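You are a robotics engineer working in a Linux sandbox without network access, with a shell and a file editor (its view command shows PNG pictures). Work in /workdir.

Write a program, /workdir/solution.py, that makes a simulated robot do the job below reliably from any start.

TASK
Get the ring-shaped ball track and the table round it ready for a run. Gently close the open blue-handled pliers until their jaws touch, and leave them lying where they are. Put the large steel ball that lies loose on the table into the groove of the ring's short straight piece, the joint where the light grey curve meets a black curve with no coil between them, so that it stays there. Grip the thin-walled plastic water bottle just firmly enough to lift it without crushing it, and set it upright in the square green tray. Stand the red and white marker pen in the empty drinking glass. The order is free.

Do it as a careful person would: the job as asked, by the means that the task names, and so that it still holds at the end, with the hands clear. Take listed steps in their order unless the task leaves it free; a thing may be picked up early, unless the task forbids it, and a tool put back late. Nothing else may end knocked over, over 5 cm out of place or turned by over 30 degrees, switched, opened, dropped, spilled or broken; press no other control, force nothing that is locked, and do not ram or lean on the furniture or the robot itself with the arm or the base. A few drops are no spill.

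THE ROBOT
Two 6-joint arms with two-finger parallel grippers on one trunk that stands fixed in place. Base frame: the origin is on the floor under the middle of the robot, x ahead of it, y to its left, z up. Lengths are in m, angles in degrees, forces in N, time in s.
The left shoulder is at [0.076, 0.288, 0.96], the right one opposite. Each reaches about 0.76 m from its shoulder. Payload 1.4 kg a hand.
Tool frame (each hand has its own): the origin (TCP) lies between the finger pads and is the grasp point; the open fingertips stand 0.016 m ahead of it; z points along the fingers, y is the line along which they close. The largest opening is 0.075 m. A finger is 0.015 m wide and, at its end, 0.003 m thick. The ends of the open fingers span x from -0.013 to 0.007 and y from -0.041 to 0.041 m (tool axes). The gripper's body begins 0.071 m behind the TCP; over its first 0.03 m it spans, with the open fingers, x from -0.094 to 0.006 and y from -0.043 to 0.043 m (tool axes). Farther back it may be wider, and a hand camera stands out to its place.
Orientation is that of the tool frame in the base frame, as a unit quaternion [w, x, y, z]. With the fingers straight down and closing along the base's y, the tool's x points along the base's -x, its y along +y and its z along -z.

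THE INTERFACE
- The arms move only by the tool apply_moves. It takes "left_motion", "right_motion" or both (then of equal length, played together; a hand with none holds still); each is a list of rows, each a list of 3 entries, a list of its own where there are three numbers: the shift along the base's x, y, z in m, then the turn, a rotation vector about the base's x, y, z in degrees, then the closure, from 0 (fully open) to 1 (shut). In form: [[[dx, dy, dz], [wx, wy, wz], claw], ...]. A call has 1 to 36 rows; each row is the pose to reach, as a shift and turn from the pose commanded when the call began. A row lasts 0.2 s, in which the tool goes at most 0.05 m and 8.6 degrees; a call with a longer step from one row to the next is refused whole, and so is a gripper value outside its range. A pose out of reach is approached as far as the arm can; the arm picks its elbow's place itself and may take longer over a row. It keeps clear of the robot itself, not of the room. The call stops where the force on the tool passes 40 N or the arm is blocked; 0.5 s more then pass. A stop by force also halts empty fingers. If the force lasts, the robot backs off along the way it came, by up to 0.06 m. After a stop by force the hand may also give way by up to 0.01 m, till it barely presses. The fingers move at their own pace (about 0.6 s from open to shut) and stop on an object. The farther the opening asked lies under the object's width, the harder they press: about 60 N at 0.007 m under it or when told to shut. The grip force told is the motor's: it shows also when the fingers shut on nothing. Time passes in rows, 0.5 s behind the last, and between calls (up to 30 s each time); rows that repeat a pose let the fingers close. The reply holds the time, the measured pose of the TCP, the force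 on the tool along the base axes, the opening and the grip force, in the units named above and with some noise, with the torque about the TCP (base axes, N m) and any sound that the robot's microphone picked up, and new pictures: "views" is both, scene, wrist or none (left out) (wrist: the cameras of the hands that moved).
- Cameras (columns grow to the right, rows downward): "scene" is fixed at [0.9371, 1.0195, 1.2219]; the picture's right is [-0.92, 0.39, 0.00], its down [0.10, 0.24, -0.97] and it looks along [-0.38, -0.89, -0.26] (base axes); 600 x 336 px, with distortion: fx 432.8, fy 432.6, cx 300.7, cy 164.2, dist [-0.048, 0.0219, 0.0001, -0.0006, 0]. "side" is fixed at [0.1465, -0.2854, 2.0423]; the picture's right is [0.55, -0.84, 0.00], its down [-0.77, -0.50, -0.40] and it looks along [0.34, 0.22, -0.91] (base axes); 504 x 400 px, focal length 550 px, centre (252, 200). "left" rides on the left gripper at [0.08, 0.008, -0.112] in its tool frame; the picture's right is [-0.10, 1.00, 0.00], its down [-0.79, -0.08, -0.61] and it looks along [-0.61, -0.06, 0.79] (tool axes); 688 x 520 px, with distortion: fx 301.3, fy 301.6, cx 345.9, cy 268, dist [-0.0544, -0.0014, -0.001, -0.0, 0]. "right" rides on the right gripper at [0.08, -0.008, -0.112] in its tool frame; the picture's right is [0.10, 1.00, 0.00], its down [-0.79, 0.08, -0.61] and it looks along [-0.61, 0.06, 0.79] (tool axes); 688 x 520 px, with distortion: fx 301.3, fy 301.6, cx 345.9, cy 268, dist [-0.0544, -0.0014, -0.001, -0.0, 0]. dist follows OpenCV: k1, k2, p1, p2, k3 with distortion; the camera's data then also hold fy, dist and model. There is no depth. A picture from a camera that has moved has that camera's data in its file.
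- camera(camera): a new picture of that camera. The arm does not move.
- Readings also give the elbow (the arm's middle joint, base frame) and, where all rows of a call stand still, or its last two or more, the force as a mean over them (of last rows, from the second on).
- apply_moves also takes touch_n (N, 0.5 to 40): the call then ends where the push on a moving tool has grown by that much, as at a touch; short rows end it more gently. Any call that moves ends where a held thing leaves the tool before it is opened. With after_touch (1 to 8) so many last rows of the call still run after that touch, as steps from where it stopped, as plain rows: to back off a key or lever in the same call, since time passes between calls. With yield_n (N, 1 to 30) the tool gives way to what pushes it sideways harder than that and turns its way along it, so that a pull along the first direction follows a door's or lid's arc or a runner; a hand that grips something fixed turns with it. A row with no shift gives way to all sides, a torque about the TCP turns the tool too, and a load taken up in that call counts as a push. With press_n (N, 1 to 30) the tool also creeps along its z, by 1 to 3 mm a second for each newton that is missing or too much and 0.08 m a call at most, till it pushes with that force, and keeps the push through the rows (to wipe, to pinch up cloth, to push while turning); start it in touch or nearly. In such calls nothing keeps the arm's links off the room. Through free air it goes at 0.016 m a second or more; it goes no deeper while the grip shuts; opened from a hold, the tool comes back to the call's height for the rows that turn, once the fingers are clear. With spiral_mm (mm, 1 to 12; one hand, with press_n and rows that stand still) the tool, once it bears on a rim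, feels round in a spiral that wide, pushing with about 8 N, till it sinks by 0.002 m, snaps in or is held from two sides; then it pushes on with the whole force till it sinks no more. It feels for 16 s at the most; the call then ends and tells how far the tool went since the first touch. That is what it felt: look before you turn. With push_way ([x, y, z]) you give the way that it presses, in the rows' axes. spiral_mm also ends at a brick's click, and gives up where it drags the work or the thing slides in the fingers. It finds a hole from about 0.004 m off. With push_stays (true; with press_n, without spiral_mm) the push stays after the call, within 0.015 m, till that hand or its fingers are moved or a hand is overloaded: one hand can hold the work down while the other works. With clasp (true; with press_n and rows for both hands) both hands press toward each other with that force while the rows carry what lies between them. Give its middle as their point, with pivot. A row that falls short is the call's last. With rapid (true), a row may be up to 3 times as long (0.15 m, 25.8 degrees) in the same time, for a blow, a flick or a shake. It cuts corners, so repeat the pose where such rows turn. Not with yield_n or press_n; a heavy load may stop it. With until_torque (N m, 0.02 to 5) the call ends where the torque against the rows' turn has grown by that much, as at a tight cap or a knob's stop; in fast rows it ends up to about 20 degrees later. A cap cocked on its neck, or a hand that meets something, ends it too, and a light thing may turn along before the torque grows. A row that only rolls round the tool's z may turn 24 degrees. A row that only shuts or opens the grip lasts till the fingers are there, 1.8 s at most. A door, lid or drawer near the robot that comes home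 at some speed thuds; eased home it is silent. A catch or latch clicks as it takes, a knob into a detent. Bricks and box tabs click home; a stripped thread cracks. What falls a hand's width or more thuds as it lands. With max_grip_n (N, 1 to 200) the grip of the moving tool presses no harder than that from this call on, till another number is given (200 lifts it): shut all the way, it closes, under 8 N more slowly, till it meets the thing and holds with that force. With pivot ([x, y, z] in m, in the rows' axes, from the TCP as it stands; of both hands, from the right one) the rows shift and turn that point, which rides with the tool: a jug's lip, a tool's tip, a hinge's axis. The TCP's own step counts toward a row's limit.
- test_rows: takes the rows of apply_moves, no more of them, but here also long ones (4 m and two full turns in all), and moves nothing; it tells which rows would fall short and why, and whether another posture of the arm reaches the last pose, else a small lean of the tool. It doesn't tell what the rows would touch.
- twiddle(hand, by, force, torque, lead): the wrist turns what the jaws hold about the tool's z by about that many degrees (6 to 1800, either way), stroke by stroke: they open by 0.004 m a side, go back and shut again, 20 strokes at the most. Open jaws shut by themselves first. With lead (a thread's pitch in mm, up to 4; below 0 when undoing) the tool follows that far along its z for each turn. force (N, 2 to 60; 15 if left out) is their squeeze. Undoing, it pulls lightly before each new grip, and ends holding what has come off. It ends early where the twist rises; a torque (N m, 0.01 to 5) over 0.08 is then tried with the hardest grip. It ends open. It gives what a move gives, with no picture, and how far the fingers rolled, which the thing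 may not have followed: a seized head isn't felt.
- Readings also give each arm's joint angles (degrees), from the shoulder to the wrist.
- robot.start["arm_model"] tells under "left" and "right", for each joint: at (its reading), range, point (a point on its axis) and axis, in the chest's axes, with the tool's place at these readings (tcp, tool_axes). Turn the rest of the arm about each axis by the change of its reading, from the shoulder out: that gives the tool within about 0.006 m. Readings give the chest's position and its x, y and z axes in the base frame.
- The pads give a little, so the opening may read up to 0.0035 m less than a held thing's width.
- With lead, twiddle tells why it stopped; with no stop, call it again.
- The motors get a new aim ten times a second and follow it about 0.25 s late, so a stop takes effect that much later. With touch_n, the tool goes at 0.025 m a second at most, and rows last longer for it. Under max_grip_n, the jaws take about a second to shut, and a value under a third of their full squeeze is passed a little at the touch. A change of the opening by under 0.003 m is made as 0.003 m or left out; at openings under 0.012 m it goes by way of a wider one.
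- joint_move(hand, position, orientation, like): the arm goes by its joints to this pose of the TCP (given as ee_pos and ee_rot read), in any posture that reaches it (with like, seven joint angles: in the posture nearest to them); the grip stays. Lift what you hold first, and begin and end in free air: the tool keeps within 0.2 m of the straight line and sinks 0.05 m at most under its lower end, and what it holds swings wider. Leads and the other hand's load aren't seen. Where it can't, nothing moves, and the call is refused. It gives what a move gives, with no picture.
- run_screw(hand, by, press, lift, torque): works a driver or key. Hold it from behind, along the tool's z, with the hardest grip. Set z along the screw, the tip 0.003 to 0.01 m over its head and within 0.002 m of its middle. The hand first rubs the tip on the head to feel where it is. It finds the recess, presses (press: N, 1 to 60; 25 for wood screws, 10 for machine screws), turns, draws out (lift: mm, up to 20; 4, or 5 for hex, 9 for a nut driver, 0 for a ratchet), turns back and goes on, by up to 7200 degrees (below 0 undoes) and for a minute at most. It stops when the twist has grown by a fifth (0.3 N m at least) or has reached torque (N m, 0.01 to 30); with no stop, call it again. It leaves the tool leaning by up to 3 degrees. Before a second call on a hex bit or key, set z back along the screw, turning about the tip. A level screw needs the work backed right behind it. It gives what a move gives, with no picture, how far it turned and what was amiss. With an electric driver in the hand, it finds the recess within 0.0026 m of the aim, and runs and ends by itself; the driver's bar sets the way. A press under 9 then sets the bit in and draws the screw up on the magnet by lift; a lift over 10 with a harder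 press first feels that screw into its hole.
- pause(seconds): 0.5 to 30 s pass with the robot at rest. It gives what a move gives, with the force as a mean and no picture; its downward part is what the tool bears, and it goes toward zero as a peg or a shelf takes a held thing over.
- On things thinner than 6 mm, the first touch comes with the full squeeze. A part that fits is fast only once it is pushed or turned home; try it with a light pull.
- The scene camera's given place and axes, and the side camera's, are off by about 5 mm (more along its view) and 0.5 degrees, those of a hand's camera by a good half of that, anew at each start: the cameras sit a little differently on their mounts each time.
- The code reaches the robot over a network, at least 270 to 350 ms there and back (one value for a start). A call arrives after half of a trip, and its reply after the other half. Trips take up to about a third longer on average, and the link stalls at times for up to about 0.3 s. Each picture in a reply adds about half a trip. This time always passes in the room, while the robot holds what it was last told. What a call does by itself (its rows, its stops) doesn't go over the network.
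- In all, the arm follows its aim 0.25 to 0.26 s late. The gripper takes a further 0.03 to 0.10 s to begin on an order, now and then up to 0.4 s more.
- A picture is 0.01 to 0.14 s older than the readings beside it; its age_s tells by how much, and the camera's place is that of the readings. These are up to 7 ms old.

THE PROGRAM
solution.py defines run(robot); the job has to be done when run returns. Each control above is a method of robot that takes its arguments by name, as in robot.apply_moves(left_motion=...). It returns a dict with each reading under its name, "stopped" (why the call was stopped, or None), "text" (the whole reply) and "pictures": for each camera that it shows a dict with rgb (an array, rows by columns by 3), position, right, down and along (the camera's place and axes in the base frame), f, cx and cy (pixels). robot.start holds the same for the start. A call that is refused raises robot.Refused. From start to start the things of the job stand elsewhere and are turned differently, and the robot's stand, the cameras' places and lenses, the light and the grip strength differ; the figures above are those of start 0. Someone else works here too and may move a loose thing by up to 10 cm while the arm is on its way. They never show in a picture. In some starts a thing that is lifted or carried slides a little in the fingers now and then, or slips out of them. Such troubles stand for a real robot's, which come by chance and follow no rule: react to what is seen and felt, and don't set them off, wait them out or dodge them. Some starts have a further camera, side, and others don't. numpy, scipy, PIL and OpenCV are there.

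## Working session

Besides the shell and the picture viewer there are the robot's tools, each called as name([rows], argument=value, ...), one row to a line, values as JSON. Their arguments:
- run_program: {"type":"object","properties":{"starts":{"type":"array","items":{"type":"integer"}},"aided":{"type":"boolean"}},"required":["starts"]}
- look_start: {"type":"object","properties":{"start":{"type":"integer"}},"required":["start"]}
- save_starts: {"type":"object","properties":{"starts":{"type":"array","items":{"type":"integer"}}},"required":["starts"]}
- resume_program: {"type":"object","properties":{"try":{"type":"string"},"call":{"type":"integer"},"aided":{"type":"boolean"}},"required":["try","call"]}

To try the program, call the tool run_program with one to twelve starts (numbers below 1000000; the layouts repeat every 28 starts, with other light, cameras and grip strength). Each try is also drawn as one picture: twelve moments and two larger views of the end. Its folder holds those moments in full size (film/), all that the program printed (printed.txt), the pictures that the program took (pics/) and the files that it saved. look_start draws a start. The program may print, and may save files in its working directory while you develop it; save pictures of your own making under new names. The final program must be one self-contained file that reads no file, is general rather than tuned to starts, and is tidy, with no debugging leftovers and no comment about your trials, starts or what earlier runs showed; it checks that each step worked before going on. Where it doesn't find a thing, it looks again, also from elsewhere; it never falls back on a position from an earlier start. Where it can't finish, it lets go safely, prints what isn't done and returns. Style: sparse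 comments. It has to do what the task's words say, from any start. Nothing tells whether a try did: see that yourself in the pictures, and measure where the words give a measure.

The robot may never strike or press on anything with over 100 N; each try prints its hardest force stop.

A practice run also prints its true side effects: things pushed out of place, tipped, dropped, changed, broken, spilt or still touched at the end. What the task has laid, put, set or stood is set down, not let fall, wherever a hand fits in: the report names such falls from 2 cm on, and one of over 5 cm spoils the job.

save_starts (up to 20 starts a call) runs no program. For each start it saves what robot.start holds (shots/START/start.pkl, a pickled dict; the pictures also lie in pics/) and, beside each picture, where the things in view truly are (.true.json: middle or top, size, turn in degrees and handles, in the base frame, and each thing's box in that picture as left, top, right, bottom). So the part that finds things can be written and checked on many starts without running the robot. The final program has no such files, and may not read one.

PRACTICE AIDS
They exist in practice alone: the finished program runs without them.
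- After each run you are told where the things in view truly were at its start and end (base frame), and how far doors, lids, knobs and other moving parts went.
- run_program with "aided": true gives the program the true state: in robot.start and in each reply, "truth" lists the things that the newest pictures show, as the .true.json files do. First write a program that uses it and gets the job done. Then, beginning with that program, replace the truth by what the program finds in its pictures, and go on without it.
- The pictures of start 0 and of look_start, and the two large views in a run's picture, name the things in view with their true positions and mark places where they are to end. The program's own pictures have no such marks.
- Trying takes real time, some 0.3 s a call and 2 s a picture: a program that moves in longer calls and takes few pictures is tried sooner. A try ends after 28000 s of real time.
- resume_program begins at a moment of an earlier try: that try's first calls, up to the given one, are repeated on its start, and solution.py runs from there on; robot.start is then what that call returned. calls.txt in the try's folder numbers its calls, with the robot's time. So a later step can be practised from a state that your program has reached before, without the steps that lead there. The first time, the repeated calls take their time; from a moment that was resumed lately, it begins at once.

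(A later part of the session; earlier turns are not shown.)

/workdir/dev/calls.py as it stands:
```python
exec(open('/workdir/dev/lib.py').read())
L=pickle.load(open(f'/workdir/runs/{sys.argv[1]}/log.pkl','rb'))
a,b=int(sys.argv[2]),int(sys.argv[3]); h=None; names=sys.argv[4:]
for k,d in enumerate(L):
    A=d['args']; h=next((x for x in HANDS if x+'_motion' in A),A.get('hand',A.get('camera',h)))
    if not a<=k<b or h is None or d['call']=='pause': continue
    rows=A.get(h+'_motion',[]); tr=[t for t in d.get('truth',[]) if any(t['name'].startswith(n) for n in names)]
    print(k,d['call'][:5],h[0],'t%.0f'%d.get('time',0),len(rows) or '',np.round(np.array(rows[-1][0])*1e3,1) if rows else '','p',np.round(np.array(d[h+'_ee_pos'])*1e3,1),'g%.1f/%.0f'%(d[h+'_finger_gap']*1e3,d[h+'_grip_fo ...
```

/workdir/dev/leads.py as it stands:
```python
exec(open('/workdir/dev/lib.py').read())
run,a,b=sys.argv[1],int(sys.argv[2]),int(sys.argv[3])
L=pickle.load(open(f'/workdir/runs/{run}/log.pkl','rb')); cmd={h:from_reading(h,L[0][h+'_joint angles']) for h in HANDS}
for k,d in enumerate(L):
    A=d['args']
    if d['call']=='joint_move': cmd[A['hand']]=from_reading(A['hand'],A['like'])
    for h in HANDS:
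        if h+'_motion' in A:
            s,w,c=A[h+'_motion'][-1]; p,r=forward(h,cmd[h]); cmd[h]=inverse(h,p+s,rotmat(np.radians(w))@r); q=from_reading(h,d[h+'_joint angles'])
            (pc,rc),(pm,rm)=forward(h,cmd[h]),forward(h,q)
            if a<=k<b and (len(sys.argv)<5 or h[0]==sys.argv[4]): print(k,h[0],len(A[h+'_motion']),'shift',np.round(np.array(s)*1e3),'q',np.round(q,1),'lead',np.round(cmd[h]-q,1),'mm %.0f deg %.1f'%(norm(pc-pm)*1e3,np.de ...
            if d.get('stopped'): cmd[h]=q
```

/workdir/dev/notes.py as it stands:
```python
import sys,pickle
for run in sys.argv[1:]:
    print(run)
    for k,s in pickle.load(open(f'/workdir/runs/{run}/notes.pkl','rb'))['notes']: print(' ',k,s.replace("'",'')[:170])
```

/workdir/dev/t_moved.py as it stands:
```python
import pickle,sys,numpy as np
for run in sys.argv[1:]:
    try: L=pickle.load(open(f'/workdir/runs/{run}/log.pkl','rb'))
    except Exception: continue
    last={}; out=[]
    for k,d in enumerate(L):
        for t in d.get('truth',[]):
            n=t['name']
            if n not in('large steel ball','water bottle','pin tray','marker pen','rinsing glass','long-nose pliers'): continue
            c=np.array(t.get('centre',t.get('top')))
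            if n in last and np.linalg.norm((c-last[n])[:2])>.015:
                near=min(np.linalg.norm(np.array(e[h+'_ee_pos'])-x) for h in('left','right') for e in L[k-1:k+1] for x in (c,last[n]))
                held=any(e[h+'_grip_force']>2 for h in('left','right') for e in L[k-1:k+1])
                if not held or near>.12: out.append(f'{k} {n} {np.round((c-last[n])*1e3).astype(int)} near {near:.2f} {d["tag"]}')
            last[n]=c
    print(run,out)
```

run_program(starts=[143,158,148,149,152,153,155,159,160,162,163,165], aided=true)

```text
start 143: the program ran to its end; ended at 1692 s after 617 calls; force stops 8, the hardest at 40 N; side effects: none; picture: runs/020_start143/film.png
truly, at the start (base frame, m): pliers handle middle [0.445, -0.044, 0.755], turned to 25.0 degrees (shut 0.0, open 30.0); large steel ball middle [0.569, 0.059, 0.759], turned 5.0 degrees; straight track groove top [0.69, 0.156, 0.791], turned -10.0 degrees; water bottle middle [0.798, -0.12, 0.856], turned 150.0 degrees; pin tray top [0.636, -0.198, 0.752], turned -135.0 degrees; marker pen middle [0.578, -0.11, 0.759], turned -156.0 degrees; rinsing glass middle [0.703, -0.001, 0.796], turned -139.0 degrees; coil lead middle [0.519, 0.388, 0.796]; steel ball middle [0.549, 0.341, 0.798], turned -135.0 degrees; taped coil middle [0.552, 0.365, 0.789], turned -98.0 degrees; long-nose pliers middle [0.481, -0.014, 0.755], turned -45.0 degrees; speckled track curve middle [0.589, 0.231, 0.787], turned -135.0 degrees; sensor wire middle [0.616, 0.331, 0.791]; sensor wire middle [0.617, 0.344, 0.792]; sensor wire middle [0.496, 0.562, 0.754]; sensor wire middle [0.504, 0.562, 0.755]
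truly, at the end (base frame, m): pliers handle middle [0.443, -0.033, 0.755], turned to -0.0 degrees (shut 0.0, open 30.0); large steel ball middle [0.686, 0.155, 0.81], turned 19.0 degrees; straight track groove top [0.69, 0.153, 0.791], turned -9.0 degrees; water bottle middle [0.639, -0.197, 0.858], turned 150.0 degrees; pin tray top [0.636, -0.198, 0.752], turned -135.0 degrees; marker pen middle [0.707, -0.004, 0.829], turned 48.0 degrees; rinsing glass middle [0.703, -0.001, 0.796], turned -139.0 degrees; steel ball middle [0.549, 0.341, 0.798], turned -135.0 degrees; taped coil middle [0.552, 0.365, 0.789], turned -98.0 degrees; sensor wire middle [0.496, 0.562, 0.754]; lid middle [0.639, -0.197, 0.962], turned 150.0 degrees; sensor wire middle [0.504, 0.562, 0.755]; coil lead middle [0.513, 0.582, 0.752]; coil lead middle [0.524, 0.575, 0.754]; speckled track curve middle [0.589, 0.231, 0.787], turned -135.0 degrees; charcoal track curve middle [0.631, 0.483, 0.783], turned -135.0 degrees
truly, parts that move: pliers handle turns from 0 (shut) to 30 (open) degrees: 25 at the start, -0 to 25 on the way, -0 at the end; tare button slides from 0 (shut) to 2 (open) mm: -0 at the start, -0 to -0 on the way, -0 at the end; scale power button slides from 0 (shut) to 2 (open) mm: -0 at the start, -0 to -0 on the way, -0 at the end
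265    turn_pen True
314 stand the pen in the glass: the right arm stopped in row 18 (right hand): the force on the tool passed its limit at 40 N (the readings are from after the stop); the commanded pose is now the measured one
381 stand the pen in the glass: the right arm stopped in row 15 (right hand): the force on the tool passed its limit at 40 N (the readings are from after the stop); the commanded pose is now the measured one
449 stand the pen in the glass: the right arm stopped in row 17 (right hand): the force on the tool passed its limit at 40 N (the readings are from after the stop); the commanded pose is now the measured one
515 stand the pen in the glass: the right arm stopped in row 17 (right hand): the force on the tool passed its limit at 40 N (the readings are from after the stop); the commanded pose is now the measured one
618 all done
stops [(91, 'held thing l'), (313, 'force on the'), (314, 'force on the'), (380, 'force on the'), (381, 'force on the'), (448, 'force on the'), (449, 'force on the'), (514, 'force on the'), (515, 'force on the')]
t 1691.5

start 158: the program ran to its end; ended at 1021 s after 391 calls; force stops 0; side effects: none; picture: runs/020_start158/film.png
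truly, at the start (base frame, m): pliers handle middle [0.409, -0.009, 0.755], turned to 25.0 degrees (shut 0.0, open 30.0); large steel ball middle [0.554, 0.071, 0.759], turned 120.0 degrees; straight track groove top [0.655, 0.192, 0.791], turned -10.0 degrees; water bottle middle [0.739, -0.131, 0.856], turned 170.0 degrees; pin tray top [0.601, -0.163, 0.752], turned -135.0 degrees; marker pen middle [0.577, -0.061, 0.759], turned 44.0 degrees; rinsing glass middle [0.776, -0.006, 0.796], turned 155.0 degrees; steel ball middle [0.514, 0.376, 0.798], turned -135.0 degrees; coil lead middle [0.483, 0.424, 0.796]; taped coil middle [0.517, 0.4, 0.789], turned -98.0 degrees; speckled track curve middle [0.554, 0.266, 0.787], turned -135.0 degrees; sensor wire middle [0.581, 0.366, 0.791]; sensor wire middle [0.581, 0.379, 0.792]; pin tray middle [0.601, -0.163, 0.76], turned -135.0 degrees; jumper wire middle [0.656, 0.385, 0.796]; jumper wire middle [0.669, 0.368, 0.799]
truly, at the end (base frame, m): pliers handle middle [0.409, 0.004, 0.755], turned to -0.0 degrees (shut 0.0, open 30.0); large steel ball middle [0.654, 0.194, 0.809], turned 123.0 degrees; straight track groove top [0.655, 0.193, 0.791], turned -10.0 degrees; water bottle middle [0.599, -0.164, 0.858], turned 170.0 degrees; pin tray top [0.601, -0.163, 0.752], turned -135.0 degrees; marker pen middle [0.757, 0.004, 0.827], turned -22.0 degrees; rinsing glass middle [0.776, -0.006, 0.796], turned 155.0 degrees; steel ball middle [0.514, 0.376, 0.798], turned -135.0 degrees; taped coil middle [0.517, 0.4, 0.789], turned -98.0 degrees; sensor wire middle [0.581, 0.379, 0.792]; sensor wire middle [0.581, 0.366, 0.791]; speckled track curve middle [0.554, 0.266, 0.787], turned -135.0 degrees; lid middle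 [0.599, -0.164, 0.962], turned 170.0 degrees; sensor wire middle [0.46, 0.597, 0.754]; sensor wire middle [0.468, 0.597, 0.755]; coil lead middle [0.489, 0.61, 0.754]
truly, parts that move: pliers handle turns from 0 (shut) to 30 (open) degrees: 25 at the start, -0 to 25 on the way, -0 at the end; tare button slides from 0 (shut) to 2 (open) mm: -0 at the start, -0 to -0 on the way, -0 at the end; scale power button slides from 0 (shut) to 2 (open) mm: -0 at the start, -0 to -0 on the way, -0 at the end
272    turn_pen True
392 all done
stops []
t 1021.2

start 148: the program ran to its end; ended at 839 s after 326 calls; force stops 0; side effects: none; picture: runs/020_start148/film.png
truly, at the start (base frame, m): pliers handle middle [0.374, 0.027, 0.755], turned to 25.0 degrees (shut 0.0, open 30.0); large steel ball middle [0.501, 0.125, 0.759], turned 57.0 degrees; straight track groove top [0.62, 0.227, 0.791], turned -10.0 degrees; water bottle middle [0.694, -0.019, 0.856], turned -94.0 degrees; pin tray top [0.566, -0.127, 0.752], turned -135.0 degrees; marker pen middle [0.425, -0.052, 0.759], turned -36.0 degrees; rinsing glass middle [0.582, 0.054, 0.796], turned -122.0 degrees; pin tray middle [0.566, -0.127, 0.76], turned -135.0 degrees; long-nose pliers middle [0.41, 0.057, 0.755], turned -45.0 degrees; speckled track curve middle [0.518, 0.301, 0.787], turned -135.0 degrees; lid middle [0.694, -0.019, 0.96], turned -94.0 degrees; steel ball middle [0.478, 0.411, 0.798], turned -135.0 degrees
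truly, at the end (base frame, m): pliers handle middle [0.374, 0.039, 0.755], turned to -0.0 degrees (shut 0.0, open 30.0); large steel ball middle [0.615, 0.223, 0.81], turned -43.0 degrees; straight track groove top [0.619, 0.221, 0.791], turned -9.0 degrees; water bottle middle [0.567, -0.127, 0.858], turned -94.0 degrees; pin tray top [0.566, -0.127, 0.752], turned -135.0 degrees; marker pen middle [0.595, 0.072, 0.828], turned -124.0 degrees; rinsing glass middle [0.582, 0.054, 0.796], turned -122.0 degrees; coil lead middle [0.448, 0.459, 0.796]; steel ball middle [0.478, 0.411, 0.798], turned -135.0 degrees; taped coil middle [0.482, 0.435, 0.789], turned -98.0 degrees; sensor wire middle [0.545, 0.402, 0.791]; sensor wire middle [0.546, 0.414, 0.792]; speckled track curve middle [0.518, 0.301, 0.787], turned -135.0 degrees; lid middle [0.567, -0.127, 0.962], turned -94.0 degrees; sensor wire middle [0.425, 0.632, 0.754]; jumper wire middle [0.621, 0.421, 0.796]
truly, parts that move: pliers handle turns from 0 (shut) to 30 (open) degrees: 25 at the start, -0 to 25 on the way, -0 at the end; tare button slides from 0 (shut) to 2 (open) mm: -0 at the start, -0 to -0 on the way, -0 at the end; scale power button slides from 0 (shut) to 2 (open) mm: -0 at the start, -0 to -0 on the way, -0 at the end
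327 all done
stops []
t 839.2

start 149: the program ran to its end; ended at 858 s after 325 calls; force stops 0; side effects: none; picture: runs/020_start149/film.png
truly, at the start (base frame, m): pliers handle middle [0.339, -0.009, 0.755], turned to 25.0 degrees (shut 0.0, open 30.0); large steel ball middle [0.494, 0.106, 0.759], turned -177.0 degrees; straight track groove top [0.584, 0.192, 0.791], turned -10.0 degrees; water bottle middle [0.718, -0.103, 0.856], turned 149.0 degrees; pin tray top [0.53, -0.163, 0.752], turned -135.0 degrees; marker pen middle [0.354, -0.076, 0.759], turned 131.0 degrees; rinsing glass middle [0.624, -0.049, 0.796], turned 128.0 degrees; steel ball middle [0.443, 0.376, 0.798], turned -135.0 degrees; coil lead middle [0.412, 0.424, 0.796]; taped coil middle [0.446, 0.4, 0.789], turned -98.0 degrees; speckled track curve middle [0.483, 0.266, 0.787], turned -135.0 degrees; sensor wire middle [0.51, 0.366, 0.791]; sensor wire middle [0.511, 0.379, 0.792]; long-nose pliers middle [0.375, 0.021, 0.755], turned -45.0 degrees; pin tray middle [0.53, -0.163, 0.76], turned -135.0 degrees; jumper wire middle [0.586, 0.385, 0.796]
truly, at the end (base frame, m): pliers handle middle [0.337, 0.003, 0.755], turned to -0.0 degrees (shut 0.0, open 30.0); large steel ball middle [0.583, 0.189, 0.809], turned -68.0 degrees; straight track groove top [0.583, 0.187, 0.791], turned -9.0 degrees; water bottle middle [0.531, -0.166, 0.858], turned 151.0 degrees; pin tray top [0.53, -0.163, 0.752], turned -135.0 degrees; marker pen middle [0.631, -0.046, 0.829], turned -16.0 degrees; rinsing glass middle [0.624, -0.049, 0.796], turned 128.0 degrees; coil lead middle [0.412, 0.424, 0.796]; steel ball middle [0.443, 0.376, 0.798], turned -135.0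 degrees; taped coil middle [0.446, 0.4, 0.789], turned -98.0 degrees; sensor wire middle [0.511, 0.379, 0.792]; lid middle [0.531, -0.166, 0.962], turned 151.0 degrees; speckled track curve middle [0.483, 0.266, 0.787], turned -135.0 degrees; sensor wire middle [0.39, 0.597, 0.754]; charcoal track curve middle [0.525, 0.519, 0.783], turned -135.0 degrees; sensor wire middle [0.398, 0.597, 0.755]
truly, parts that move: pliers handle turns from 0 (shut) to 30 (open) degrees: 25 at the start, -0 to 25 on the way, -0 at the end; tare button slides from 0 (shut) to 2 (open) mm: -0 at the start, -0 to -0 on the way, -0 at the end; scale power button slides from 0 (shut) to 2 (open) mm: -0 at the start, -0 to -0 on the way, -0 at the end
326 all done
stops [(85, 'held thing l')]
t 857.4

start 152: the program ran to its end; ended at 792 s after 305 calls; force stops 0; side effects: none; picture: runs/020_start152/film.png
truly, at the start (base frame, m): pliers handle middle [0.445, -0.044, 0.755], turned to 25.0 degrees (shut 0.0, open 30.0); large steel ball middle [0.627, 0.062, 0.759], turned 177.0 degrees; straight track groove top [0.69, 0.156, 0.791], turned -10.0 degrees; water bottle middle [0.742, -0.103, 0.856], turned 26.0 degrees; pin tray top [0.636, -0.198, 0.752], turned -135.0 degrees; marker pen middle [0.499, -0.145, 0.759], turned 137.0 degrees; rinsing glass middle [0.706, 0.021, 0.796], turned 36.0 degrees; long-nose pliers middle [0.481, -0.014, 0.755], turned -45.0 degrees; speckled track curve middle [0.589, 0.231, 0.787], turned -135.0 degrees; steel ball middle [0.549, 0.341, 0.798], turned -135.0 degrees
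truly, at the end (base frame, m): pliers handle middle [0.448, -0.031, 0.755], turned to -0.0 degrees (shut 0.0, open 30.0); large steel ball middle [0.687, 0.157, 0.809], turned -162.0 degrees; straight track groove top [0.69, 0.155, 0.791], turned -9.0 degrees; water bottle middle [0.637, -0.197, 0.858], turned 31.0 degrees; pin tray top [0.636, -0.198, 0.752], turned -135.0 degrees; marker pen middle [0.72, 0.033, 0.827], turned 40.0 degrees; rinsing glass middle [0.706, 0.021, 0.796], turned 36.0 degrees; steel ball middle [0.549, 0.341, 0.798], turned -135.0 degrees; taped coil middle [0.552, 0.365, 0.789], turned -98.0 degrees; sensor wire middle [0.496, 0.562, 0.754]; sensor wire middle [0.504, 0.562, 0.755]; lid middle [0.637, -0.197, 0.962], turned 31.0 degrees; coil lead middle [0.513, 0.582, 0.752]; coil lead middle [0.524, 0.575, 0.754]; speckled track curve middle [0.589, 0.231, 0.787], turned -135.0 degrees; charcoal track curve middle [0.631, 0.483, 0.783], turned -135.0 degrees
truly, parts that move: pliers handle turns from 0 (shut) to 30 (open) degrees: 25 at the start, -0 to 25 on the way, -0 at the end; tare button slides from 0 (shut) to 2 (open) mm: -0 at the start, -0 to -0 on the way, -0 at the end; scale power button slides from 0 (shut) to 2 (open) mm: -0 at the start, -0 to -0 on the way, -0 at the end
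306 all done
stops [(89, 'held thing l')]
t 791.7

start 153: the program ran to its end; ended at 806 s after 315 calls; force stops 0; side effects: none; picture: runs/020_start153/film.png
truly, at the start (base frame, m): pliers handle middle [0.409, -0.009, 0.755], turned to 25.0 degrees (shut 0.0, open 30.0); large steel ball middle [0.556, 0.076, 0.759], turned 128.0 degrees; straight track groove top [0.655, 0.192, 0.791], turned -10.0 degrees; water bottle middle [0.776, -0.199, 0.856], turned 19.0 degrees; pin tray top [0.601, -0.163, 0.752], turned -135.0 degrees; marker pen middle [0.475, -0.086, 0.759], turned -34.0 degrees; rinsing glass middle [0.738, -0.041, 0.796], turned -119.0 degrees; coil lead middle [0.483, 0.424, 0.796]; steel ball middle [0.514, 0.376, 0.798], turned -135.0 degrees; taped coil middle [0.517, 0.4, 0.789], turned -98.0 degrees; speckled track curve middle [0.554, 0.266, 0.787], turned -135.0 degrees; sensor wire middle [0.581, 0.366, 0.791]; long-nose pliers middle [0.446, 0.021, 0.755], turned -45.0 degrees; sensor wire middle [0.581, 0.379, 0.792]; jumper wire middle [0.656, 0.385, 0.796]; sensor wire middle [0.46, 0.597, 0.754]
truly, at the end (base frame, m): pliers handle middle [0.41, 0.003, 0.755], turned to -0.0 degrees (shut 0.0, open 30.0); large steel ball middle [0.655, 0.192, 0.809], turned 152.0 degrees; straight track groove top [0.655, 0.191, 0.791], turned -10.0 degrees; water bottle middle [0.601, -0.162, 0.858], turned 18.0 degrees; pin tray top [0.601, -0.163, 0.752], turned -135.0 degrees; marker pen middle [0.759, -0.036, 0.827], turned -170.0 degrees; rinsing glass middle [0.738, -0.041, 0.796], turned -119.0 degrees; coil lead middle [0.483, 0.424, 0.796]; steel ball middle [0.514, 0.376, 0.798], turned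 -135.0 degrees; taped coil middle [0.517, 0.4, 0.789], turned -98.0 degrees; lid middle [0.601, -0.162, 0.962], turned 18.0 degrees; sensor wire middle [0.46, 0.597, 0.754]; speckled track curve middle [0.554, 0.266, 0.787], turned -135.0 degrees; sensor wire middle [0.468, 0.597, 0.755]; coil lead middle [0.489, 0.61, 0.754]; coil lead middle [0.478, 0.617, 0.752]
truly, parts that move: pliers handle turns from 0 (shut) to 30 (open) degrees: 25 at the start, -0 to 25 on the way, -0 at the end; tare button slides from 0 (shut) to 2 (open) mm: -0 at the start, -0 to -0 on the way, -0 at the end; scale power button slides from 0 (shut) to 2 (open) mm: -0 at the start, -0 to -0 on the way, -0 at the end
316 all done
stops []
t 806.1

start 155: the program ran to its end; ended at 853 s after 333 calls; force stops 0; side effects: none; picture: runs/020_start155/film.png
truly, at the start (base frame, m): pliers handle middle [0.374, 0.027, 0.755], turned to 25.0 degrees (shut 0.0, open 30.0); large steel ball middle [0.506, 0.136, 0.759], turned -124.0 degrees; straight track groove top [0.62, 0.227, 0.791], turned -10.0 degrees; water bottle middle [0.723, -0.129, 0.856], turned 16.0 degrees; pin tray top [0.566, -0.127, 0.752], turned -135.0 degrees; marker pen middle [0.524, -0.029, 0.759], turned 30.0 degrees; rinsing glass middle [0.595, 0.082, 0.796], turned 150.0 degrees; pin tray middle [0.566, -0.127, 0.76], turned -135.0 degrees; long-nose pliers middle [0.41, 0.057, 0.755], turned -45.0 degrees; speckled track curve middle [0.518, 0.301, 0.787], turned -135.0 degrees; lid middle [0.723, -0.129, 0.96], turned 16.0 degrees; steel ball middle [0.478, 0.411, 0.798], turned -135.0 degrees; coil lead middle [0.448, 0.459, 0.796]; taped coil middle [0.482, 0.435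, 0.789], turned -98.0 degrees; straight track piece middle [0.619, 0.223, 0.781], turned -10.0 degrees
truly, at the end (base frame, m): pliers handle middle [0.373, 0.035, 0.755], turned to -0.0 degrees (shut 0.0, open 30.0); large steel ball middle [0.616, 0.225, 0.809], turned 138.0 degrees; straight track groove top [0.619, 0.223, 0.791], turned -10.0 degrees; water bottle middle [0.565, -0.129, 0.858], turned 16.0 degrees; pin tray top [0.566, -0.127, 0.752], turned -135.0 degrees; marker pen middle [0.683, 0.057, 0.829], turned -21.0 degrees; rinsing glass middle [0.679, 0.053, 0.796], turned 150.0 degrees; coil lead middle [0.448, 0.459, 0.796]; steel ball middle [0.478, 0.411, 0.798], turned -135.0 degrees; taped coil middle [0.482, 0.435, 0.789], turned -98.0 degrees; speckled track curve middle [0.518, 0.301, 0.787], turned -135.0 degrees; lid middle [0.565, -0.129, 0.962], turned 16.0 degrees; sensor wire middle [0.425, 0.632, 0.754]; sensor wire middle [0.433, 0.632, 0.755]; jumper wire middle [0.621, 0.421, 0.796]; charcoal track curve middle [0.56, 0.554, 0.783], turned -135.0 degrees
truly, parts that move: pliers handle turns from 0 (shut) to 30 (open) degrees: 25 at the start, -0 to 25 on the way, -0 at the end; tare button slides from 0 (shut) to 2 (open) mm: -0 at the start, -0 to -0 on the way, -0 at the end; scale power button slides from 0 (shut) to 2 (open) mm: -0 at the start, -0 to -0 on the way, -0 at the end
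281    doubt glass True
288    found again glass
334 all done
stops [(87, 'held thing l')]
t 852.6

start 159: the program ran to its end; ended at 883 s after 344 calls; force stops 0; side effects: none; picture: runs/020_start159/film.png
truly, at the start (base frame, m): pliers handle middle [0.374, -0.044, 0.755], turned to 25.0 degrees (shut 0.0, open 30.0); large steel ball middle [0.54, 0.064, 0.759], turned 23.0 degrees; straight track groove top [0.62, 0.156, 0.791], turned -10.0 degrees; water bottle middle [0.771, -0.153, 0.856], turned 147.0 degrees; pin tray top [0.566, -0.198, 0.752], turned -135.0 degrees; marker pen middle [0.402, -0.119, 0.759], turned -48.0 degrees; rinsing glass middle [0.618, 0.0, 0.796], turned -86.0 degrees; coil lead middle [0.448, 0.388, 0.796]; steel ball middle [0.478, 0.341, 0.798], turned -135.0 degrees; taped coil middle [0.482, 0.365, 0.789], turned -98.0 degrees; speckled track curve middle [0.518, 0.231, 0.787], turned -135.0 degrees; sensor wire middle [0.545, 0.331, 0.791]; sensor wire middle [0.546, 0.344, 0.792]; long-nose pliers middle [0.41, -0.014, 0.755], turned -45.0 degrees; pin tray middle [0.566, -0.198, 0.76], turned -135.0 degrees; jumper wire middle [0.621, 0.35, 0.796]
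truly, at the end (base frame, m): pliers handle middle [0.373, -0.032, 0.755], turned to -0.0 degrees (shut 0.0, open 30.0); large steel ball middle [0.618, 0.156, 0.809], turned 58.0 degrees; straight track groove top [0.619, 0.154, 0.791], turned -9.0 degrees; water bottle middle [0.564, -0.198, 0.858], turned 147.0 degrees; pin tray top [0.566, -0.198, 0.752], turned -135.0 degrees; marker pen middle [0.633, 0.015, 0.827], turned -142.0 degrees; rinsing glass middle [0.618, 0.0, 0.796], turned -86.0 degrees; coil lead middle [0.448, 0.388, 0.796]; taped coil middle [0.482, 0.365, 0.789], turned -98.0 degrees; lid middle [0.564, -0.198, 0.962], turned 147.0 degrees; sensor wire middle [0.425, 0.562, 0.754]; sensor wire middle [0.433, 0.562, 0.755]; coil lead middle [0.454, 0.575, 0.754]; speckled track curve middle [0.518, 0.231, 0.787], turned -135.0 degrees; coil lead middle [0.442, 0.582, 0.752]; charcoal track curve middle [0.56, 0.483, 0.783], turned -135.0 degrees
truly, parts that move: pliers handle turns from 0 (shut) to 30 (open) degrees: 25 at the start, -0 to 25 on the way, -0 at the end; tare button slides from 0 (shut) to 2 (open) mm: -0 at the start, -0 to -0 on the way, -0 at the end; scale power button slides from 0 (shut) to 2 (open) mm: -0 at the start, -0 to -0 on the way, -0 at the end
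345 all done
stops []
t 882.7

start 160: the program ran to its end; ended at 1117 s after 412 calls; force stops 0; side effects: none; picture: runs/020_start160/film.png
truly, at the start (base frame, m): pliers handle middle [0.409, -0.009, 0.755], turned to 25.0 degrees (shut 0.0, open 30.0); large steel ball middle [0.583, 0.123, 0.759], turned 36.0 degrees; straight track groove top [0.655, 0.192, 0.791], turned -10.0 degrees; water bottle middle [0.725, -0.03, 0.856], turned -107.0 degrees; pin tray top [0.601, -0.163, 0.752], turned -135.0 degrees; marker pen middle [0.533, -0.099, 0.759], turned 52.0 degrees; rinsing glass middle [0.614, 0.008, 0.796], turned -43.0 degrees; long-nose pliers middle [0.446, 0.021, 0.755], turned -45.0 degrees; speckled track curve middle [0.554, 0.266, 0.787], turned -135.0 degrees; pin tray middle [0.601, -0.163, 0.76], turned -135.0 degrees; coil lead middle [0.483, 0.424, 0.796]
truly, at the end (base frame, m): pliers handle middle [0.41, 0.0, 0.755], turned to -0.0 degrees (shut 0.0, open 30.0); large steel ball middle [0.654, 0.189, 0.809], turned 10.0 degrees; straight track groove top [0.654, 0.188, 0.791], turned -9.0 degrees; water bottle middle [0.598, -0.166, 0.858], turned -107.0 degrees; pin tray top [0.601, -0.163, 0.752], turned -135.0 degrees; marker pen middle [0.595, 0.063, 0.829], turned -56.0 degrees; rinsing glass middle [0.592, 0.064, 0.796], turned -46.0 degrees; coil lead middle [0.483, 0.424, 0.796]; steel ball middle [0.514, 0.376, 0.798], turned -135.0 degrees; taped coil middle [0.517, 0.4, 0.789], turned -98.0 degrees; sensor wire middle [0.581, 0.379, 0.792]; lid middle [0.598, -0.166, 0.962], turned -107.0 degrees; speckled track curve middle [0.554, 0.266, 0.787], turned -135.0 degrees; sensor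 wire middle [0.46, 0.597, 0.754]; sensor wire middle [0.468, 0.597, 0.755]; coil lead middle [0.489, 0.61, 0.754]
truly, parts that move: pliers handle turns from 0 (shut) to 30 (open) degrees: 25 at the start, -0 to 25 on the way, -0 at the end; tare button slides from 0 (shut) to 2 (open) mm: -0 at the start, -0 to -0 on the way, -0 at the end; scale power button slides from 0 (shut) to 2 (open) mm: -0 at the start, -0 to -0 on the way, -0 at the end
272    turn_pen True
320 stand the pen in the glass: the pen slipped out
413 all done
stops [(319, 'held thing l')]
t 1116.5

start 162: the program ran to its end; ended at 1640 s after 604 calls; force stops 0; side effects: none; picture: runs/020_start162/film.png
truly, at the start (base frame, m): pliers handle middle [0.409, -0.079, 0.755], turned to 25.0 degrees (shut 0.0, open 30.0); large steel ball middle [0.57, 0.061, 0.759], turned -107.0 degrees; straight track groove top [0.655, 0.121, 0.791], turned -10.0 degrees; water bottle middle [0.805, -0.261, 0.856], turned -136.0 degrees; pin tray top [0.601, -0.233, 0.752], turned -135.0 degrees; marker pen middle [0.525, -0.153, 0.759], turned -114.0 degrees; rinsing glass middle [0.633, -0.027, 0.796], turned -101.0 degrees; coil lead middle [0.483, 0.353, 0.796]; steel ball middle [0.513, 0.305, 0.798], turned -135.0 degrees; taped coil middle [0.517, 0.329, 0.789], turned -98.0 degrees; long-nose pliers middle [0.446, -0.049, 0.755], turned -45.0 degrees; sensor wire middle [0.581, 0.296, 0.791]; sensor wire middle [0.581, 0.308, 0.792]; speckled track curve middle [0.554, 0.195, 0.787], turned -135.0 degrees; sensor wire middle [0.46, 0.526, 0.754]; sensor wire middle [0.468, 0.526, 0.755]
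truly, at the end (base frame, m): pliers handle middle [0.409, -0.068, 0.755], turned to -0.0 degrees (shut 0.0, open 30.0); large steel ball middle [0.649, 0.12, 0.81], turned -139.0 degrees; straight track groove top [0.654, 0.117, 0.791], turned -9.0 degrees; water bottle middle [0.595, -0.231, 0.858], turned -158.0 degrees; pin tray top [0.601, -0.234, 0.752], turned -135.0 degrees; marker pen middle [0.644, -0.013, 0.825], turned -118.0 degrees; rinsing glass middle [0.633, -0.027, 0.796], turned -101.0 degrees; taped coil middle [0.517, 0.329, 0.789], turned -98.0 degrees; lid middle [0.595, -0.231, 0.962], turned -158.0 degrees; sensor wire middle [0.46, 0.526, 0.754]; sensor wire middle [0.468, 0.526, 0.755]; coil lead middle [0.478, 0.547, 0.752]; coil lead middle [0.489, 0.539, 0.754]; charcoal track curve middle [0.596, 0.448, 0.783], turned -135.0 degrees; speckled track curve middle [0.554, 0.195, 0.787], turned -135.0 degrees; usb plug middle [0.634, 0.39, 0.759], turned 5.0 degrees
truly, parts that move: pliers handle turns from 0 (shut) to 30 (open) degrees: 25 at the start, -0 to 25 on the way, -0 at the end; tare button slides from 0 (shut) to 2 (open) mm: -0 at the start, -0 to -0 on the way, -0 at the end; scale power button slides from 0 (shut) to 2 (open) mm: -0 at the start, -0 to -0 on the way, -0 at the end
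253    doubt bottle True
253 set the bottle in the tray: no bottle at the known place
355    doubt bottle False
458 set the bottle in the tray: no tray in sight
533 set the bottle in the tray: no tray in sight
605 not done: set the bottle in the tray
stops [(94, 'held thing l')]
t 1639.9

start 163: the program ran to its end; ended at 1118 s after 433 calls; force stops 0; side effects: none; picture: runs/020_start163/film.png
truly, at the start (base frame, m): pliers handle middle [0.409, -0.079, 0.755], turned to 25.0 degrees (shut 0.0, open 30.0); large steel ball middle [0.564, 0.035, 0.759], turned 165.0 degrees; straight track groove top [0.655, 0.121, 0.791], turned -10.0 degrees; water bottle middle [0.809, -0.229, 0.856], turned 51.0 degrees; pin tray top [0.601, -0.233, 0.752], turned -135.0 degrees; marker pen middle [0.59, -0.06, 0.759], turned 33.0 degrees; rinsing glass middle [0.733, -0.156, 0.796], turned 97.0 degrees; coil lead middle [0.483, 0.353, 0.796]; steel ball middle [0.514, 0.305, 0.798], turned -135.0 degrees; taped coil middle [0.517, 0.329, 0.789], turned -98.0 degrees; long-nose pliers middle [0.446, -0.049, 0.755], turned -45.0 degrees; sensor wire middle [0.581, 0.296, 0.791]; sensor wire middle [0.581, 0.308, 0.792]; speckled track curve middle [0.554, 0.195, 0.787], turned -135.0 degrees; sensor wire middle [0.46, 0.526, 0.754]; sensor wire middle [0.468, 0.526, 0.755]
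truly, at the end (base frame, m): pliers handle middle [0.409, -0.067, 0.755], turned to -0.0 degrees (shut 0.0, open 30.0); large steel ball middle [0.652, 0.122, 0.809], turned -179.0 degrees; straight track groove top [0.655, 0.121, 0.791], turned -10.0 degrees; water bottle middle [0.601, -0.237, 0.858], turned 49.0 degrees; pin tray top [0.601, -0.233, 0.752], turned -135.0 degrees; marker pen middle [0.755, -0.158, 0.828], turned 177.0 degrees; rinsing glass middle [0.733, -0.156, 0.796], turned 97.0 degrees; coil lead middle [0.483, 0.353, 0.796]; steel ball middle [0.514, 0.305, 0.798], turned -135.0 degrees; taped coil middle [0.517, 0.329, 0.789], turned -98.0 degrees; lid middle [0.601, -0.237, 0.962], turned 49.0 degrees; sensor wire middle [0.46, 0.526, 0.754]; sensor wire middle [0.468, 0.526, 0.755]; coil lead middle [0.478, 0.546, 0.752]; coil lead middle [0.489, 0.539, 0.754]; sensor wire middle [0.581, 0.308, 0.792]
truly, parts that move: pliers handle turns from 0 (shut) to 30 (open) degrees: 25 at the start, -0 to 25 on the way, -0 at the end; tare button slides from 0 (shut) to 2 (open) mm: -0 at the start, -0 to -0 on the way, -0 at the end; scale power button slides from 0 (shut) to 2 (open) mm: -0 at the start, -0 to -0 on the way, -0 at the end
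303    turn_pen True
434 all done
stops []
t 1117.8

start 165: the program ran to its end; ended at 1108 s after 419 calls; force stops 0; side effects: none; picture: runs/020_start165/film.png
truly, at the start (base frame, m): pliers handle middle [0.445, -0.044, 0.755], turned to 25.0 degrees (shut 0.0, open 30.0); large steel ball middle [0.614, 0.074, 0.759], turned 158.0 degrees; straight track groove top [0.69, 0.156, 0.791], turned -10.0 degrees; water bottle middle [0.774, -0.25, 0.856], turned -89.0 degrees; pin tray top [0.636, -0.198, 0.752], turned -135.0 degrees; marker pen middle [0.542, -0.124, 0.759], turned -128.0 degrees; rinsing glass middle [0.686, -0.035, 0.796], turned 67.0 degrees; coil lead middle [0.519, 0.388, 0.796]; steel ball middle [0.549, 0.341, 0.798], turned -135.0 degrees; taped coil middle [0.552, 0.365, 0.789], turned -98.0 degrees; long-nose pliers middle [0.481, -0.014, 0.755], turned -45.0 degrees; speckled track curve middle [0.589, 0.231, 0.787], turned -135.0 degrees; sensor wire middle [0.616, 0.331, 0.791]; sensor wire middle [0.496, 0.562, 0.754]; sensor wire middle [0.504, 0.562, 0.755]; coil lead middle [0.524, 0.575, 0.754]
truly, at the end (base frame, m): pliers handle middle [0.443, -0.032, 0.755], turned to -0.0 degrees (shut 0.0, open 30.0); large steel ball middle [0.688, 0.155, 0.809], turned 178.0 degrees; straight track groove top [0.69, 0.153, 0.791], turned -10.0 degrees; water bottle middle [0.636, -0.201, 0.858], turned -83.0 degrees; pin tray top [0.636, -0.198, 0.752], turned -135.0 degrees; marker pen middle [0.707, -0.038, 0.827], turned 168.0 degrees; rinsing glass middle [0.686, -0.035, 0.796], turned 67.0 degrees; coil lead middle [0.519, 0.388, 0.796]; steel ball middle [0.549, 0.341, 0.798], turned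 -135.0 degrees; taped coil middle [0.552, 0.365, 0.789], turned -98.0 degrees; sensor wire middle [0.496, 0.562, 0.754]; lid middle [0.636, -0.201, 0.962], turned -83.0 degrees; sensor wire middle [0.504, 0.562, 0.755]; coil lead middle [0.513, 0.582, 0.752]; coil lead middle [0.524, 0.575, 0.754]; speckled track curve middle [0.589, 0.231, 0.787], turned -135.0 degrees
truly, parts that move: pliers handle turns from 0 (shut) to 30 (open) degrees: 25 at the start, -0 to 25 on the way, -0 at the end; tare button slides from 0 (shut) to 2 (open) mm: -0 at the start, -0 to -0 on the way, -0 at the end; scale power button slides from 0 (shut) to 2 (open) mm: -0 at the start, -0 to -0 on the way, -0 at the end
265 stand the pen in the glass: the fingers missed the pen
323    turn_pen True
420 all done
stops []
t 1108.0
```

```bash
cd /workdir; export OMP_NUM_THREADS=1; python3 dev/t_moved.py $(ls runs | grep -E "^020"); python3 dev/notes.py 020_start162 020_start165 020_start160 | cut -c1-190
```

```text
020_start143 ['79 marker pen [42 40  0] near 0.12 close_pliers']
020_start148 ['257 marker pen [-26  17   0] near 0.03 stand_pen']
020_start149 []
020_start152 []
020_start153 []
020_start155 ['234 rinsing glass [ 84 -29   0] near 0.18 stand_pen']
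020_start158 []
020_start159 []
020_start160 ['249 rinsing glass [-22  56   0] near 0.13 stand_pen']
020_start162 []
020_start163 []
020_start165 ['243 marker pen [49 12  0] near 0.05 stand_pen']
020_start162
  52 support 837 table 0.7486 [[-0.3, 0.1, 0.5, 1.7, 2.2, -3.3], [0.4, 0.1, 0.5, 0.1, 0.2, -0.9]]
  75 round {ring: 0.9, tray: 0.53, bottle: 0.57, glass: 0.76, pen: 0.78, pliers: 0.63, ball: 0.8} open 24
  75 > close_pliers
  122 round {ring: 0.9, tray: 0.53, bottle: 0.57, glass: 0.76, pen: 0.78, pliers: 0.67, ball: 0.8} open 0
  122 > seat_ball
  178 round {ring: 0.9, tray: 0.54, bottle: 0.58, glass: 0.76, pen: 0.78, pliers: 0.66, seated b: 0.96} open 0
  178 > move_bottle
  244 round {ring: 0.9, tray: 0.36, bottle: 0.4, glass: 0.76, pen: 0.77, pliers: 0.66, seated b: 0.96} open -2
  244 > move_bottle
  253    doubt bottle True
  253 set the bottle in the tray: no bottle at the known place
  282 round {ring: 0.9, tray: 0.36, bottle: 0.37, glass: 0.77, pen: 0.77, pliers: 0.67, seated b: 0.96} open 0
  282 > stand_pen
  347 round {ring: 0.9, tray: 0.35, bottle: 0.44, glass: 0.69, standing: 0.59, pliers: 0.68, seated b: 0.96} open 0
  347 > move_bottle
  355    doubt bottle False
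  458 round {ring: 0.9, bottle: 0.33, glass: 0.69, standing: 0.58, pliers: 0.67, seated b: 0.96} open -2
  458 > move_bottle
  458 set the bottle in the tray: no tray in sight
  533 round {ring: 0.89, glass: 0.69, standing: 0.58, pliers: 0.67, seated b: 0.96, bottle: 0.53} open 0
  533 > move_bottle
  533 set the bottle in the tray: no tray in sight
  605 round {ring: 0.9, glass: 0.7, standing: 0.58, pliers: 0.67, seated b: 0.96, bottle: 0.54} open 0
  605 not done: set the bottle in the tray
020_start165
  52 support 514 table 0.7503 [[0.3, 0.1, 0.9, -0.1, -3.1, -2.7], [-0.3, 0.5, 0.1, 5.1, -0.5, 1.4]]
  74 round {ring: 0.89, tray: 0.59, bottle: 0.66, glass: 0.83, pen: 0.78, pliers: 0.63, ball: 0.82} open 24
  74 > close_pliers
  119 round {ring: 0.89, tray: 0.58, bottle: 0.65, glass: 0.84, pen: 0.79, pliers: 0.68, ball: 0.83} open -2
  119 > seat_ball
  173 round {ring: 0.91, tray: 0.59, bottle: 0.66, glass: 0.85, pen: 0.78, pliers: 0.66, seated b: 0.94} open -2
  173 > move_bottle
  237 round {ring: 0.9, tray: 0.39, bottle: 0.73, glass: 0.84, pen: 0.78, pliers: 0.66, seated b: 0.95} open 0
  237 > stand_pen
  265 stand the pen in the glass: the fingers missed the pen
  293 round {ring: 0.91, tray: 0.39, bottle: 0.74, glass: 0.83, pen: 0.76, pliers: 0.65, seated b: 0.95} open -2
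  293 > stand_pen
  323    turn_pen True
  348 round {ring: 0.9, tray: 0.39, bottle: 0.74, glass: 0.81, pen: 0.74, pliers: 0.66, seated b: 0.94} open 0
  348 > stand_pen
  420 round {ring: 0.9, tray: 0.39, bottle: 0.73, glass: 0.74, standing: 0.65, pliers: 0.65, seated b: 0.93} open 0
  420 all done
020_start160
  51 support 983 table 0.7483 [[-0.5, 0.3, 0.2, -0.9, 2.5, -3.4], [0.6, 0.0, 1.1, 0.6, -1.1, 0.6]]
  73 round {ring: 0.83, tray: 0.54, bottle: 0.51, glass: 0.8, pen: 0.73, pliers: 0.64, ball: 0.78} open 24
  73 > close_pliers
  117 round {ring: 0.83, tray: 0.55, bottle: 0.51, glass: 0.8, pen: 0.73, pliers: 0.67, ball: 0.78} open 0
  117 > seat_ball
  183 round {ring: 0.84, tray: 0.55, bottle: 0.52, glass: 0.79, pen: 0.75, pliers: 0.68, seated b: 0.94} open 0
  183 > move_bottle
  247 round {ring: 0.85, tray: 0.32, bottle: 0.73, glass: 0.82, pen: 0.74, pliers: 0.67, seated b: 0.95} open 0
  247 > stand_pen
  272    turn_pen True
  297 round {ring: 0.84, tray: 0.32, bottle: 0.72, glass: 0.78, pen: 0.69, pliers: 0.68, seated b: 0.95} open 0
  297 > stand_pen
  320 stand the pen in the glass: the pen slipped out
  349 round {ring: 0.84, tray: 0.32, bottle: 0.71, glass: 0.75, pen: 0.64, pliers: 0.67, seated b: 0.95} open 0
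  349 > stand_pen
  413 round {ring: 0.84, tray: 0.32, bottle: 0.72, glass: 0.7, standing: 0.35, pliers: 0.67, seated b: 0.95} open 0
  413 all done
```

```bash
cd /workdir; export OMP_NUM_THREADS=1; python3 dev/leads.py 020_start143 295 320 r; python3 dev/calls.py 020_start143 300 320 marker | cut -c1-200;  python3 dev/leads.py 020_start143 545 595
```

```text
312 r 18 shift [174.  58.  43.] q [-6.4 21.6 57.6 75.  14.6 51.8] lead [ 0.1  0.6 -0.3  0.1  0.5  0.4] mm 4 deg 0.9 F [-5. -0. -3.] 
313 r 18 shift [124. 152.  44.] q [  6.5  43.   32.   61.2  28.8 101.7] lead [ 0.6  0.7 -8.6 13.   1.   1.6] mm 36 deg 5.0 F [-1.  0. -6.] : the force on the tool p
300 apply l t804 3 [ 5.5 -3.7 13.9] p [526.2  49.5 789.4] g35.6/0 F [-6  5  0]  [([0.559, 0.076, 0.759], 0)] 
302 apply l t808 10 [ -5.9   2.3 -33.1] p [525.6  49.9 769.1] g35.6/0 F [-9  5  2]  [([0.559, 0.076, 0.759], 0)] 
304 apply l t812 2 [0. 0. 0.] p [526.6  49.  768.9] g25.5/0 F [ 4 -2  3]  [([0.559, 0.076, 0.759], 0)] 
305 apply l t813 2 [-0.   0.4 -1. ] p [526.6  49.1 768.8] g25.5/0 F [ 3 -1  2]  [([0.559, 0.076, 0.759], 0)] 
307 apply l t816 4 [0. 0. 0.] p [526.7  49.1 768.8] g19.4/24 F [1 0 3]  [([0.56, 0.076, 0.759], 0)] 
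308 apply l t818 4 [0. 0. 0.] p [526.7  49.1 768.8] g19.4/24 F [ 0 -1  2]  [([0.56, 0.076, 0.759], 0)] 
309 apply l t820 10 [ 3.1 -3.  72.1] p [523.4  50.7 821.9] g19.4/24 F [ 0 -1 -2]  [([0.556, 0.077, 0.811], 1)] 
310 apply l t826 18 [100.6 -67.2 160.3] p [624.7 -21.7 978.8] g19.4/24 F [ 4 -2  0]  [([0.644, 0.008, 0.95], 55)] 
311 apply l t830 17 [77.8 14.3 -5.8] p [702.7  -6.3 992.8] g19.4/24 F [-3  0  0]  [([0.708, -0.008, 0.943], 82)] 
312 apply r t834 18 [173.6  57.9  42.9] p [ 486.5 -339.3 1078.9] g74.8/0 F [-5  0 -3]  [([0.708, -0.007, 0.942], 82)] 
313 apply r t839 18 [124.  152.2  44.3] p [ 645.5 -191.  1107.2] g74.8/0 F [-1  0 -6] stopped in row 18 (right hand): the force on the tool passed its limit at 40 N (the readings are from after the st
314 apply l t840 2 [3.1 1.5 1. ] p [702.8  -6.4 992.3] g19.4/24 F [-1  0  0] stopped in row 2 (right hand): the force on the tool passed its limit at 40 N (the readings are from after the stop); the c
315 apply l t844 17 [-79.6 -13.9  -2.4] p [623.6 -18.8 975.3] g19.4/24 F [ 1  0 -2]  [([0.644, 0.013, 0.946], 55)] 
316 apply l t849 18 [ -98.3   70.3 -164.8] p [526.4  50.7 828.6] g19.4/24 F [0 0 0]  [([0.56, 0.078, 0.818], 0)] 
317 apply l t852 10 [  0.1  -3.4 -45.3] p [528.3  47.2 785.7] g19.4/23 F [ 6 -4  0]  [([0.561, 0.075, 0.775], 0)] 
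319 apply l t855 6 [  0.1   5.7 -15.9] p [526.   51.4 769.6] g19.4/24 F [-2  0  0]  [([0.558, 0.078, 0.759], 0)] 
545 r 20 shift [182. 117.   8.] q [ 13.5  22.1  70.1  64.2 -17.1  49.5] lead [ 0.4  0.4 -0.3 -0.2 -0.5  0.4] mm 3 deg 0.8 F [-5. -2. -4.] 
546 r 20 shift [ 30. 335.  17.] q [ 50.   44.2  47.5  51.2 -34.5 105. ] lead [ 0.1  1.  -0.7 -0.3 -0.6  0.6] mm 5 deg 0.8 F [-6. -8. -2.] 
549 r 19 shift [-25. -59. -57.] q [ 41.5  42.2  49.7  56.9 -15.   36.4] lead [-0.3 -0.4 -0.6  0.5  0.4 -0.5] mm 5 deg 0.9 F [5. 6. 1.] 
550 r 19 shift [-32.  -3.  -2.] q [ 32.   38.9  52.1  62.    4.2 -30.5] lead [-0.3 -0.4 -0.2  0.1  0.4 -0.3] mm 5 deg 0.8 F [ 3.  2. -1.] 
551 r 19 shift [16. -7. 51.] q [ 22.5  35.9  54.4  66.3  22.9 -95.8] lead [-0.2 -0.8  0.3 -0.1  0.5 -0.5] mm 6 deg 0.9 F [5. 2. 1.] 
554 r 20 shift [-174. -384.  -15.] q [-19.    0.9  91.1  77.   -1.2  -0. ] lead [-0.5 -0.7  0.4  0.1 -0.1  0.6] mm 4 deg 0.3 F [ 4. -1.  2.] 
555 l 2 shift [0. 0. 0.] q [20.  -0.4 92.  76.1  0.5 -0.4] lead [ 0.1 -0.4 -0.   0.1  0.  -0.1] mm 2 deg 0.2 F [ 1. -0.  1.] 
556 l 20 shift [ 153. -109.  -76.] q [ -6.4  29.3  71.4  72.2  -0.4 -52.5] lead [-0.3  0.9 -0.6  0.   0.  -0.2] mm 5 deg 0.6 F [-5.  0. -1.] 
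557 l 20 shift [  48. -238. -136.] q [ -33.2   59.7   49.5   68.5   -0.8 -104.9] lead [-0.2  0.8 -0.3  0.  -0.  -0. ] mm 6 deg 0.6 F [-3.  1.  1.] 
560 l 5 shift [ -2.   3. -40.] q [ -33.4   62.7   52.7   63.1   -0.2 -103.7] lead [-0.1  0.6  0.6 -0.5  0.3  0.4] mm 8 deg 0.8 F [ 0. -1.  2.] 
562 l 7 shift [ -1.  -2. -22.] q [ -33.5   64.1   55.    58.8   -0.7 -103.4] lead [ 0.   0.7  0.3 -0.2 -0.   0.3] mm 9 deg 0.9 F [-1.  1.  1.] 
564 l 2 shift [0. 0. 0.] q [ -33.5   64.2   55.    58.7   -0.6 -103. ] lead [ 0.   0.6  0.3 -0.1 -0.1 -0.1] mm 8 deg 0.9 F [ 2. -1.  2.] 
565 l 3 shift [3. 4. 3.] q [ -33.3   64.2   55.    59.1   -0.1 -103.5] lead [ 0.1  0.7 -0.3  0.3  0.2 -0.2] mm 5 deg 0.7 F [-5.  3.  1.] 
567 l 4 shift [0. 0. 0.] q [ -33.2   64.2   55.    59.2   -0.1 -103.6] lead [ 0.   0.7 -0.3  0.2  0.2 -0.1] mm 5 deg 0.6 F [-6.  4.  1.] 
568 l 4 shift [0. 0. 0.] q [ -33.2   64.2   55.    59.2   -0.1 -103.6] lead [ 0.   0.7 -0.3  0.2  0.2 -0.1] mm 5 deg 0.6 F [-6.  4.  1.] 
569 l 10 shift [-0. -7. 70.] q [ -33.4   60.9   48.7   69.5   -0.4 -104.3] lead [-0.1 -1.4  0.2 -0.1 -0.3 -0.3] mm 12 deg 1.5 F [-2.  2. -2.] 
570 l 16 shift [ 78. -77.  58.] q [-37.   54.4  59.7  23.9   7.1 -59.3] lead [-0.2 -1.1  0.  -0.3  0.8  0.4] mm 12 deg 1.5 F [ 5. -4. -1.] 
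571 l 16 shift [ 20. -71. 119.] q [-40.4  48.2  69.7 -18.5  14.7 -17.5] lead [-0.2 -1.3  0.1 -0.2  0.4  0.4] mm 15 deg 1.5 F [ 9. -7. -2.] 
572 l 8 shift [ 77. 101. -14.] q [-30.   51.1  72.2 -34.9  19.6   2.8] lead [ 0.1  0.9  0.2 -0.9  0.2  0.1] mm 8 deg 0.4 F [-0. -0.  4.] 
573 r 19 shift [152.  80.  27.] q [ 0.2  8.8 80.6 60.3  5.4 51.5] lead [ 0.3  0.2 -0.1 -0.3  0.2  0.7] mm 4 deg 1.1 F [-8. -0. -5.] 
574 r 19 shift [ 95. 186.  80.] q [ 19.4  15.2  71.6  43.2  11.7 104.5] lead [ 0.1  0.7 -0.7 -0.4  0.5  0.6] mm 5 deg 1.0 F [-7. -2. -5.] 
577 l 2 shift [ 0. -1. -4.] q [-29.9  51.7  72.7 -36.6  19.5   2.9] lead [ 0.2  0.8  0.4 -1.2 -0.6  0. ] mm 8 deg 0.4 F [-1.  0.  1.] 
581 l 3 shift [ -2.  -5. -18.] q [-30.   53.6  74.1 -40.2  18.9   2.7] lead [-0.2  0.9 -0.1 -0.5  0.  -0.1] mm 8 deg 0.3 F [-6.  4.  4.] 
583 l 11 shift [  1.   3. -80.] q [-30.1  63.4  74.8 -49.6  19.6   3. ] lead [-0.1  0.8 -0.4 -0.8  0.3  0. ] mm 4 deg 0.5 F [-3.  3.  2.] 
584 l 4 shift [ 3.  1. -9.] q [-29.9  65.2  74.2 -51.9  19.5   2.8] lead [ 0.1  0.9 -0.4 -0.6 -0.4 -0.2] mm 5 deg 0.3 F [-4.  3.  3.] 
586 l 5 shift [0. 0. 0.] q [-30.   65.2  74.2 -51.8  19.5   2.8] lead [ 0.2  0.9 -0.4 -0.7 -0.4 -0.2] mm 5 deg 0.3 F [-4.  2.  2.] 
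588 l 17 shift [ -2.   1. 129.] q [-29.8  51.6  72.8 -36.3  19.1   2.8] lead [ 0.1 -1.  -0.7  0.5 -0.2 -0.1] mm 15 deg 1.2 F [ 2. -2. -3.] 
591 l 24 shift [-375.  393.   19.] q [19.9 -0.1 91.6 76.4  0.2  0.1] lead [ 0.3 -0.5  0.5 -0.2 -0.6 -0.2] mm 2 deg 0.6 F [3. 0. 0.] 
592 r 19 shift [-102. -191.  -75.] q [ 0.4  8.1 81.2 59.9  5.2 52.1] lead [-0.4 -0.7  0.3  0.2 -0.  -0.3] mm 5 deg 0.8 F [1. 1. 0.] 
593 r 19 shift [-145.  -74.  -32.] q [-19.7   0.2  91.7  76.4  -0.5  -0.6] lead [-0.3 -0.5  0.2  0.2 -0.2 -0.3] mm 3 deg 0.6 F [ 6. -1.  3.] 
```

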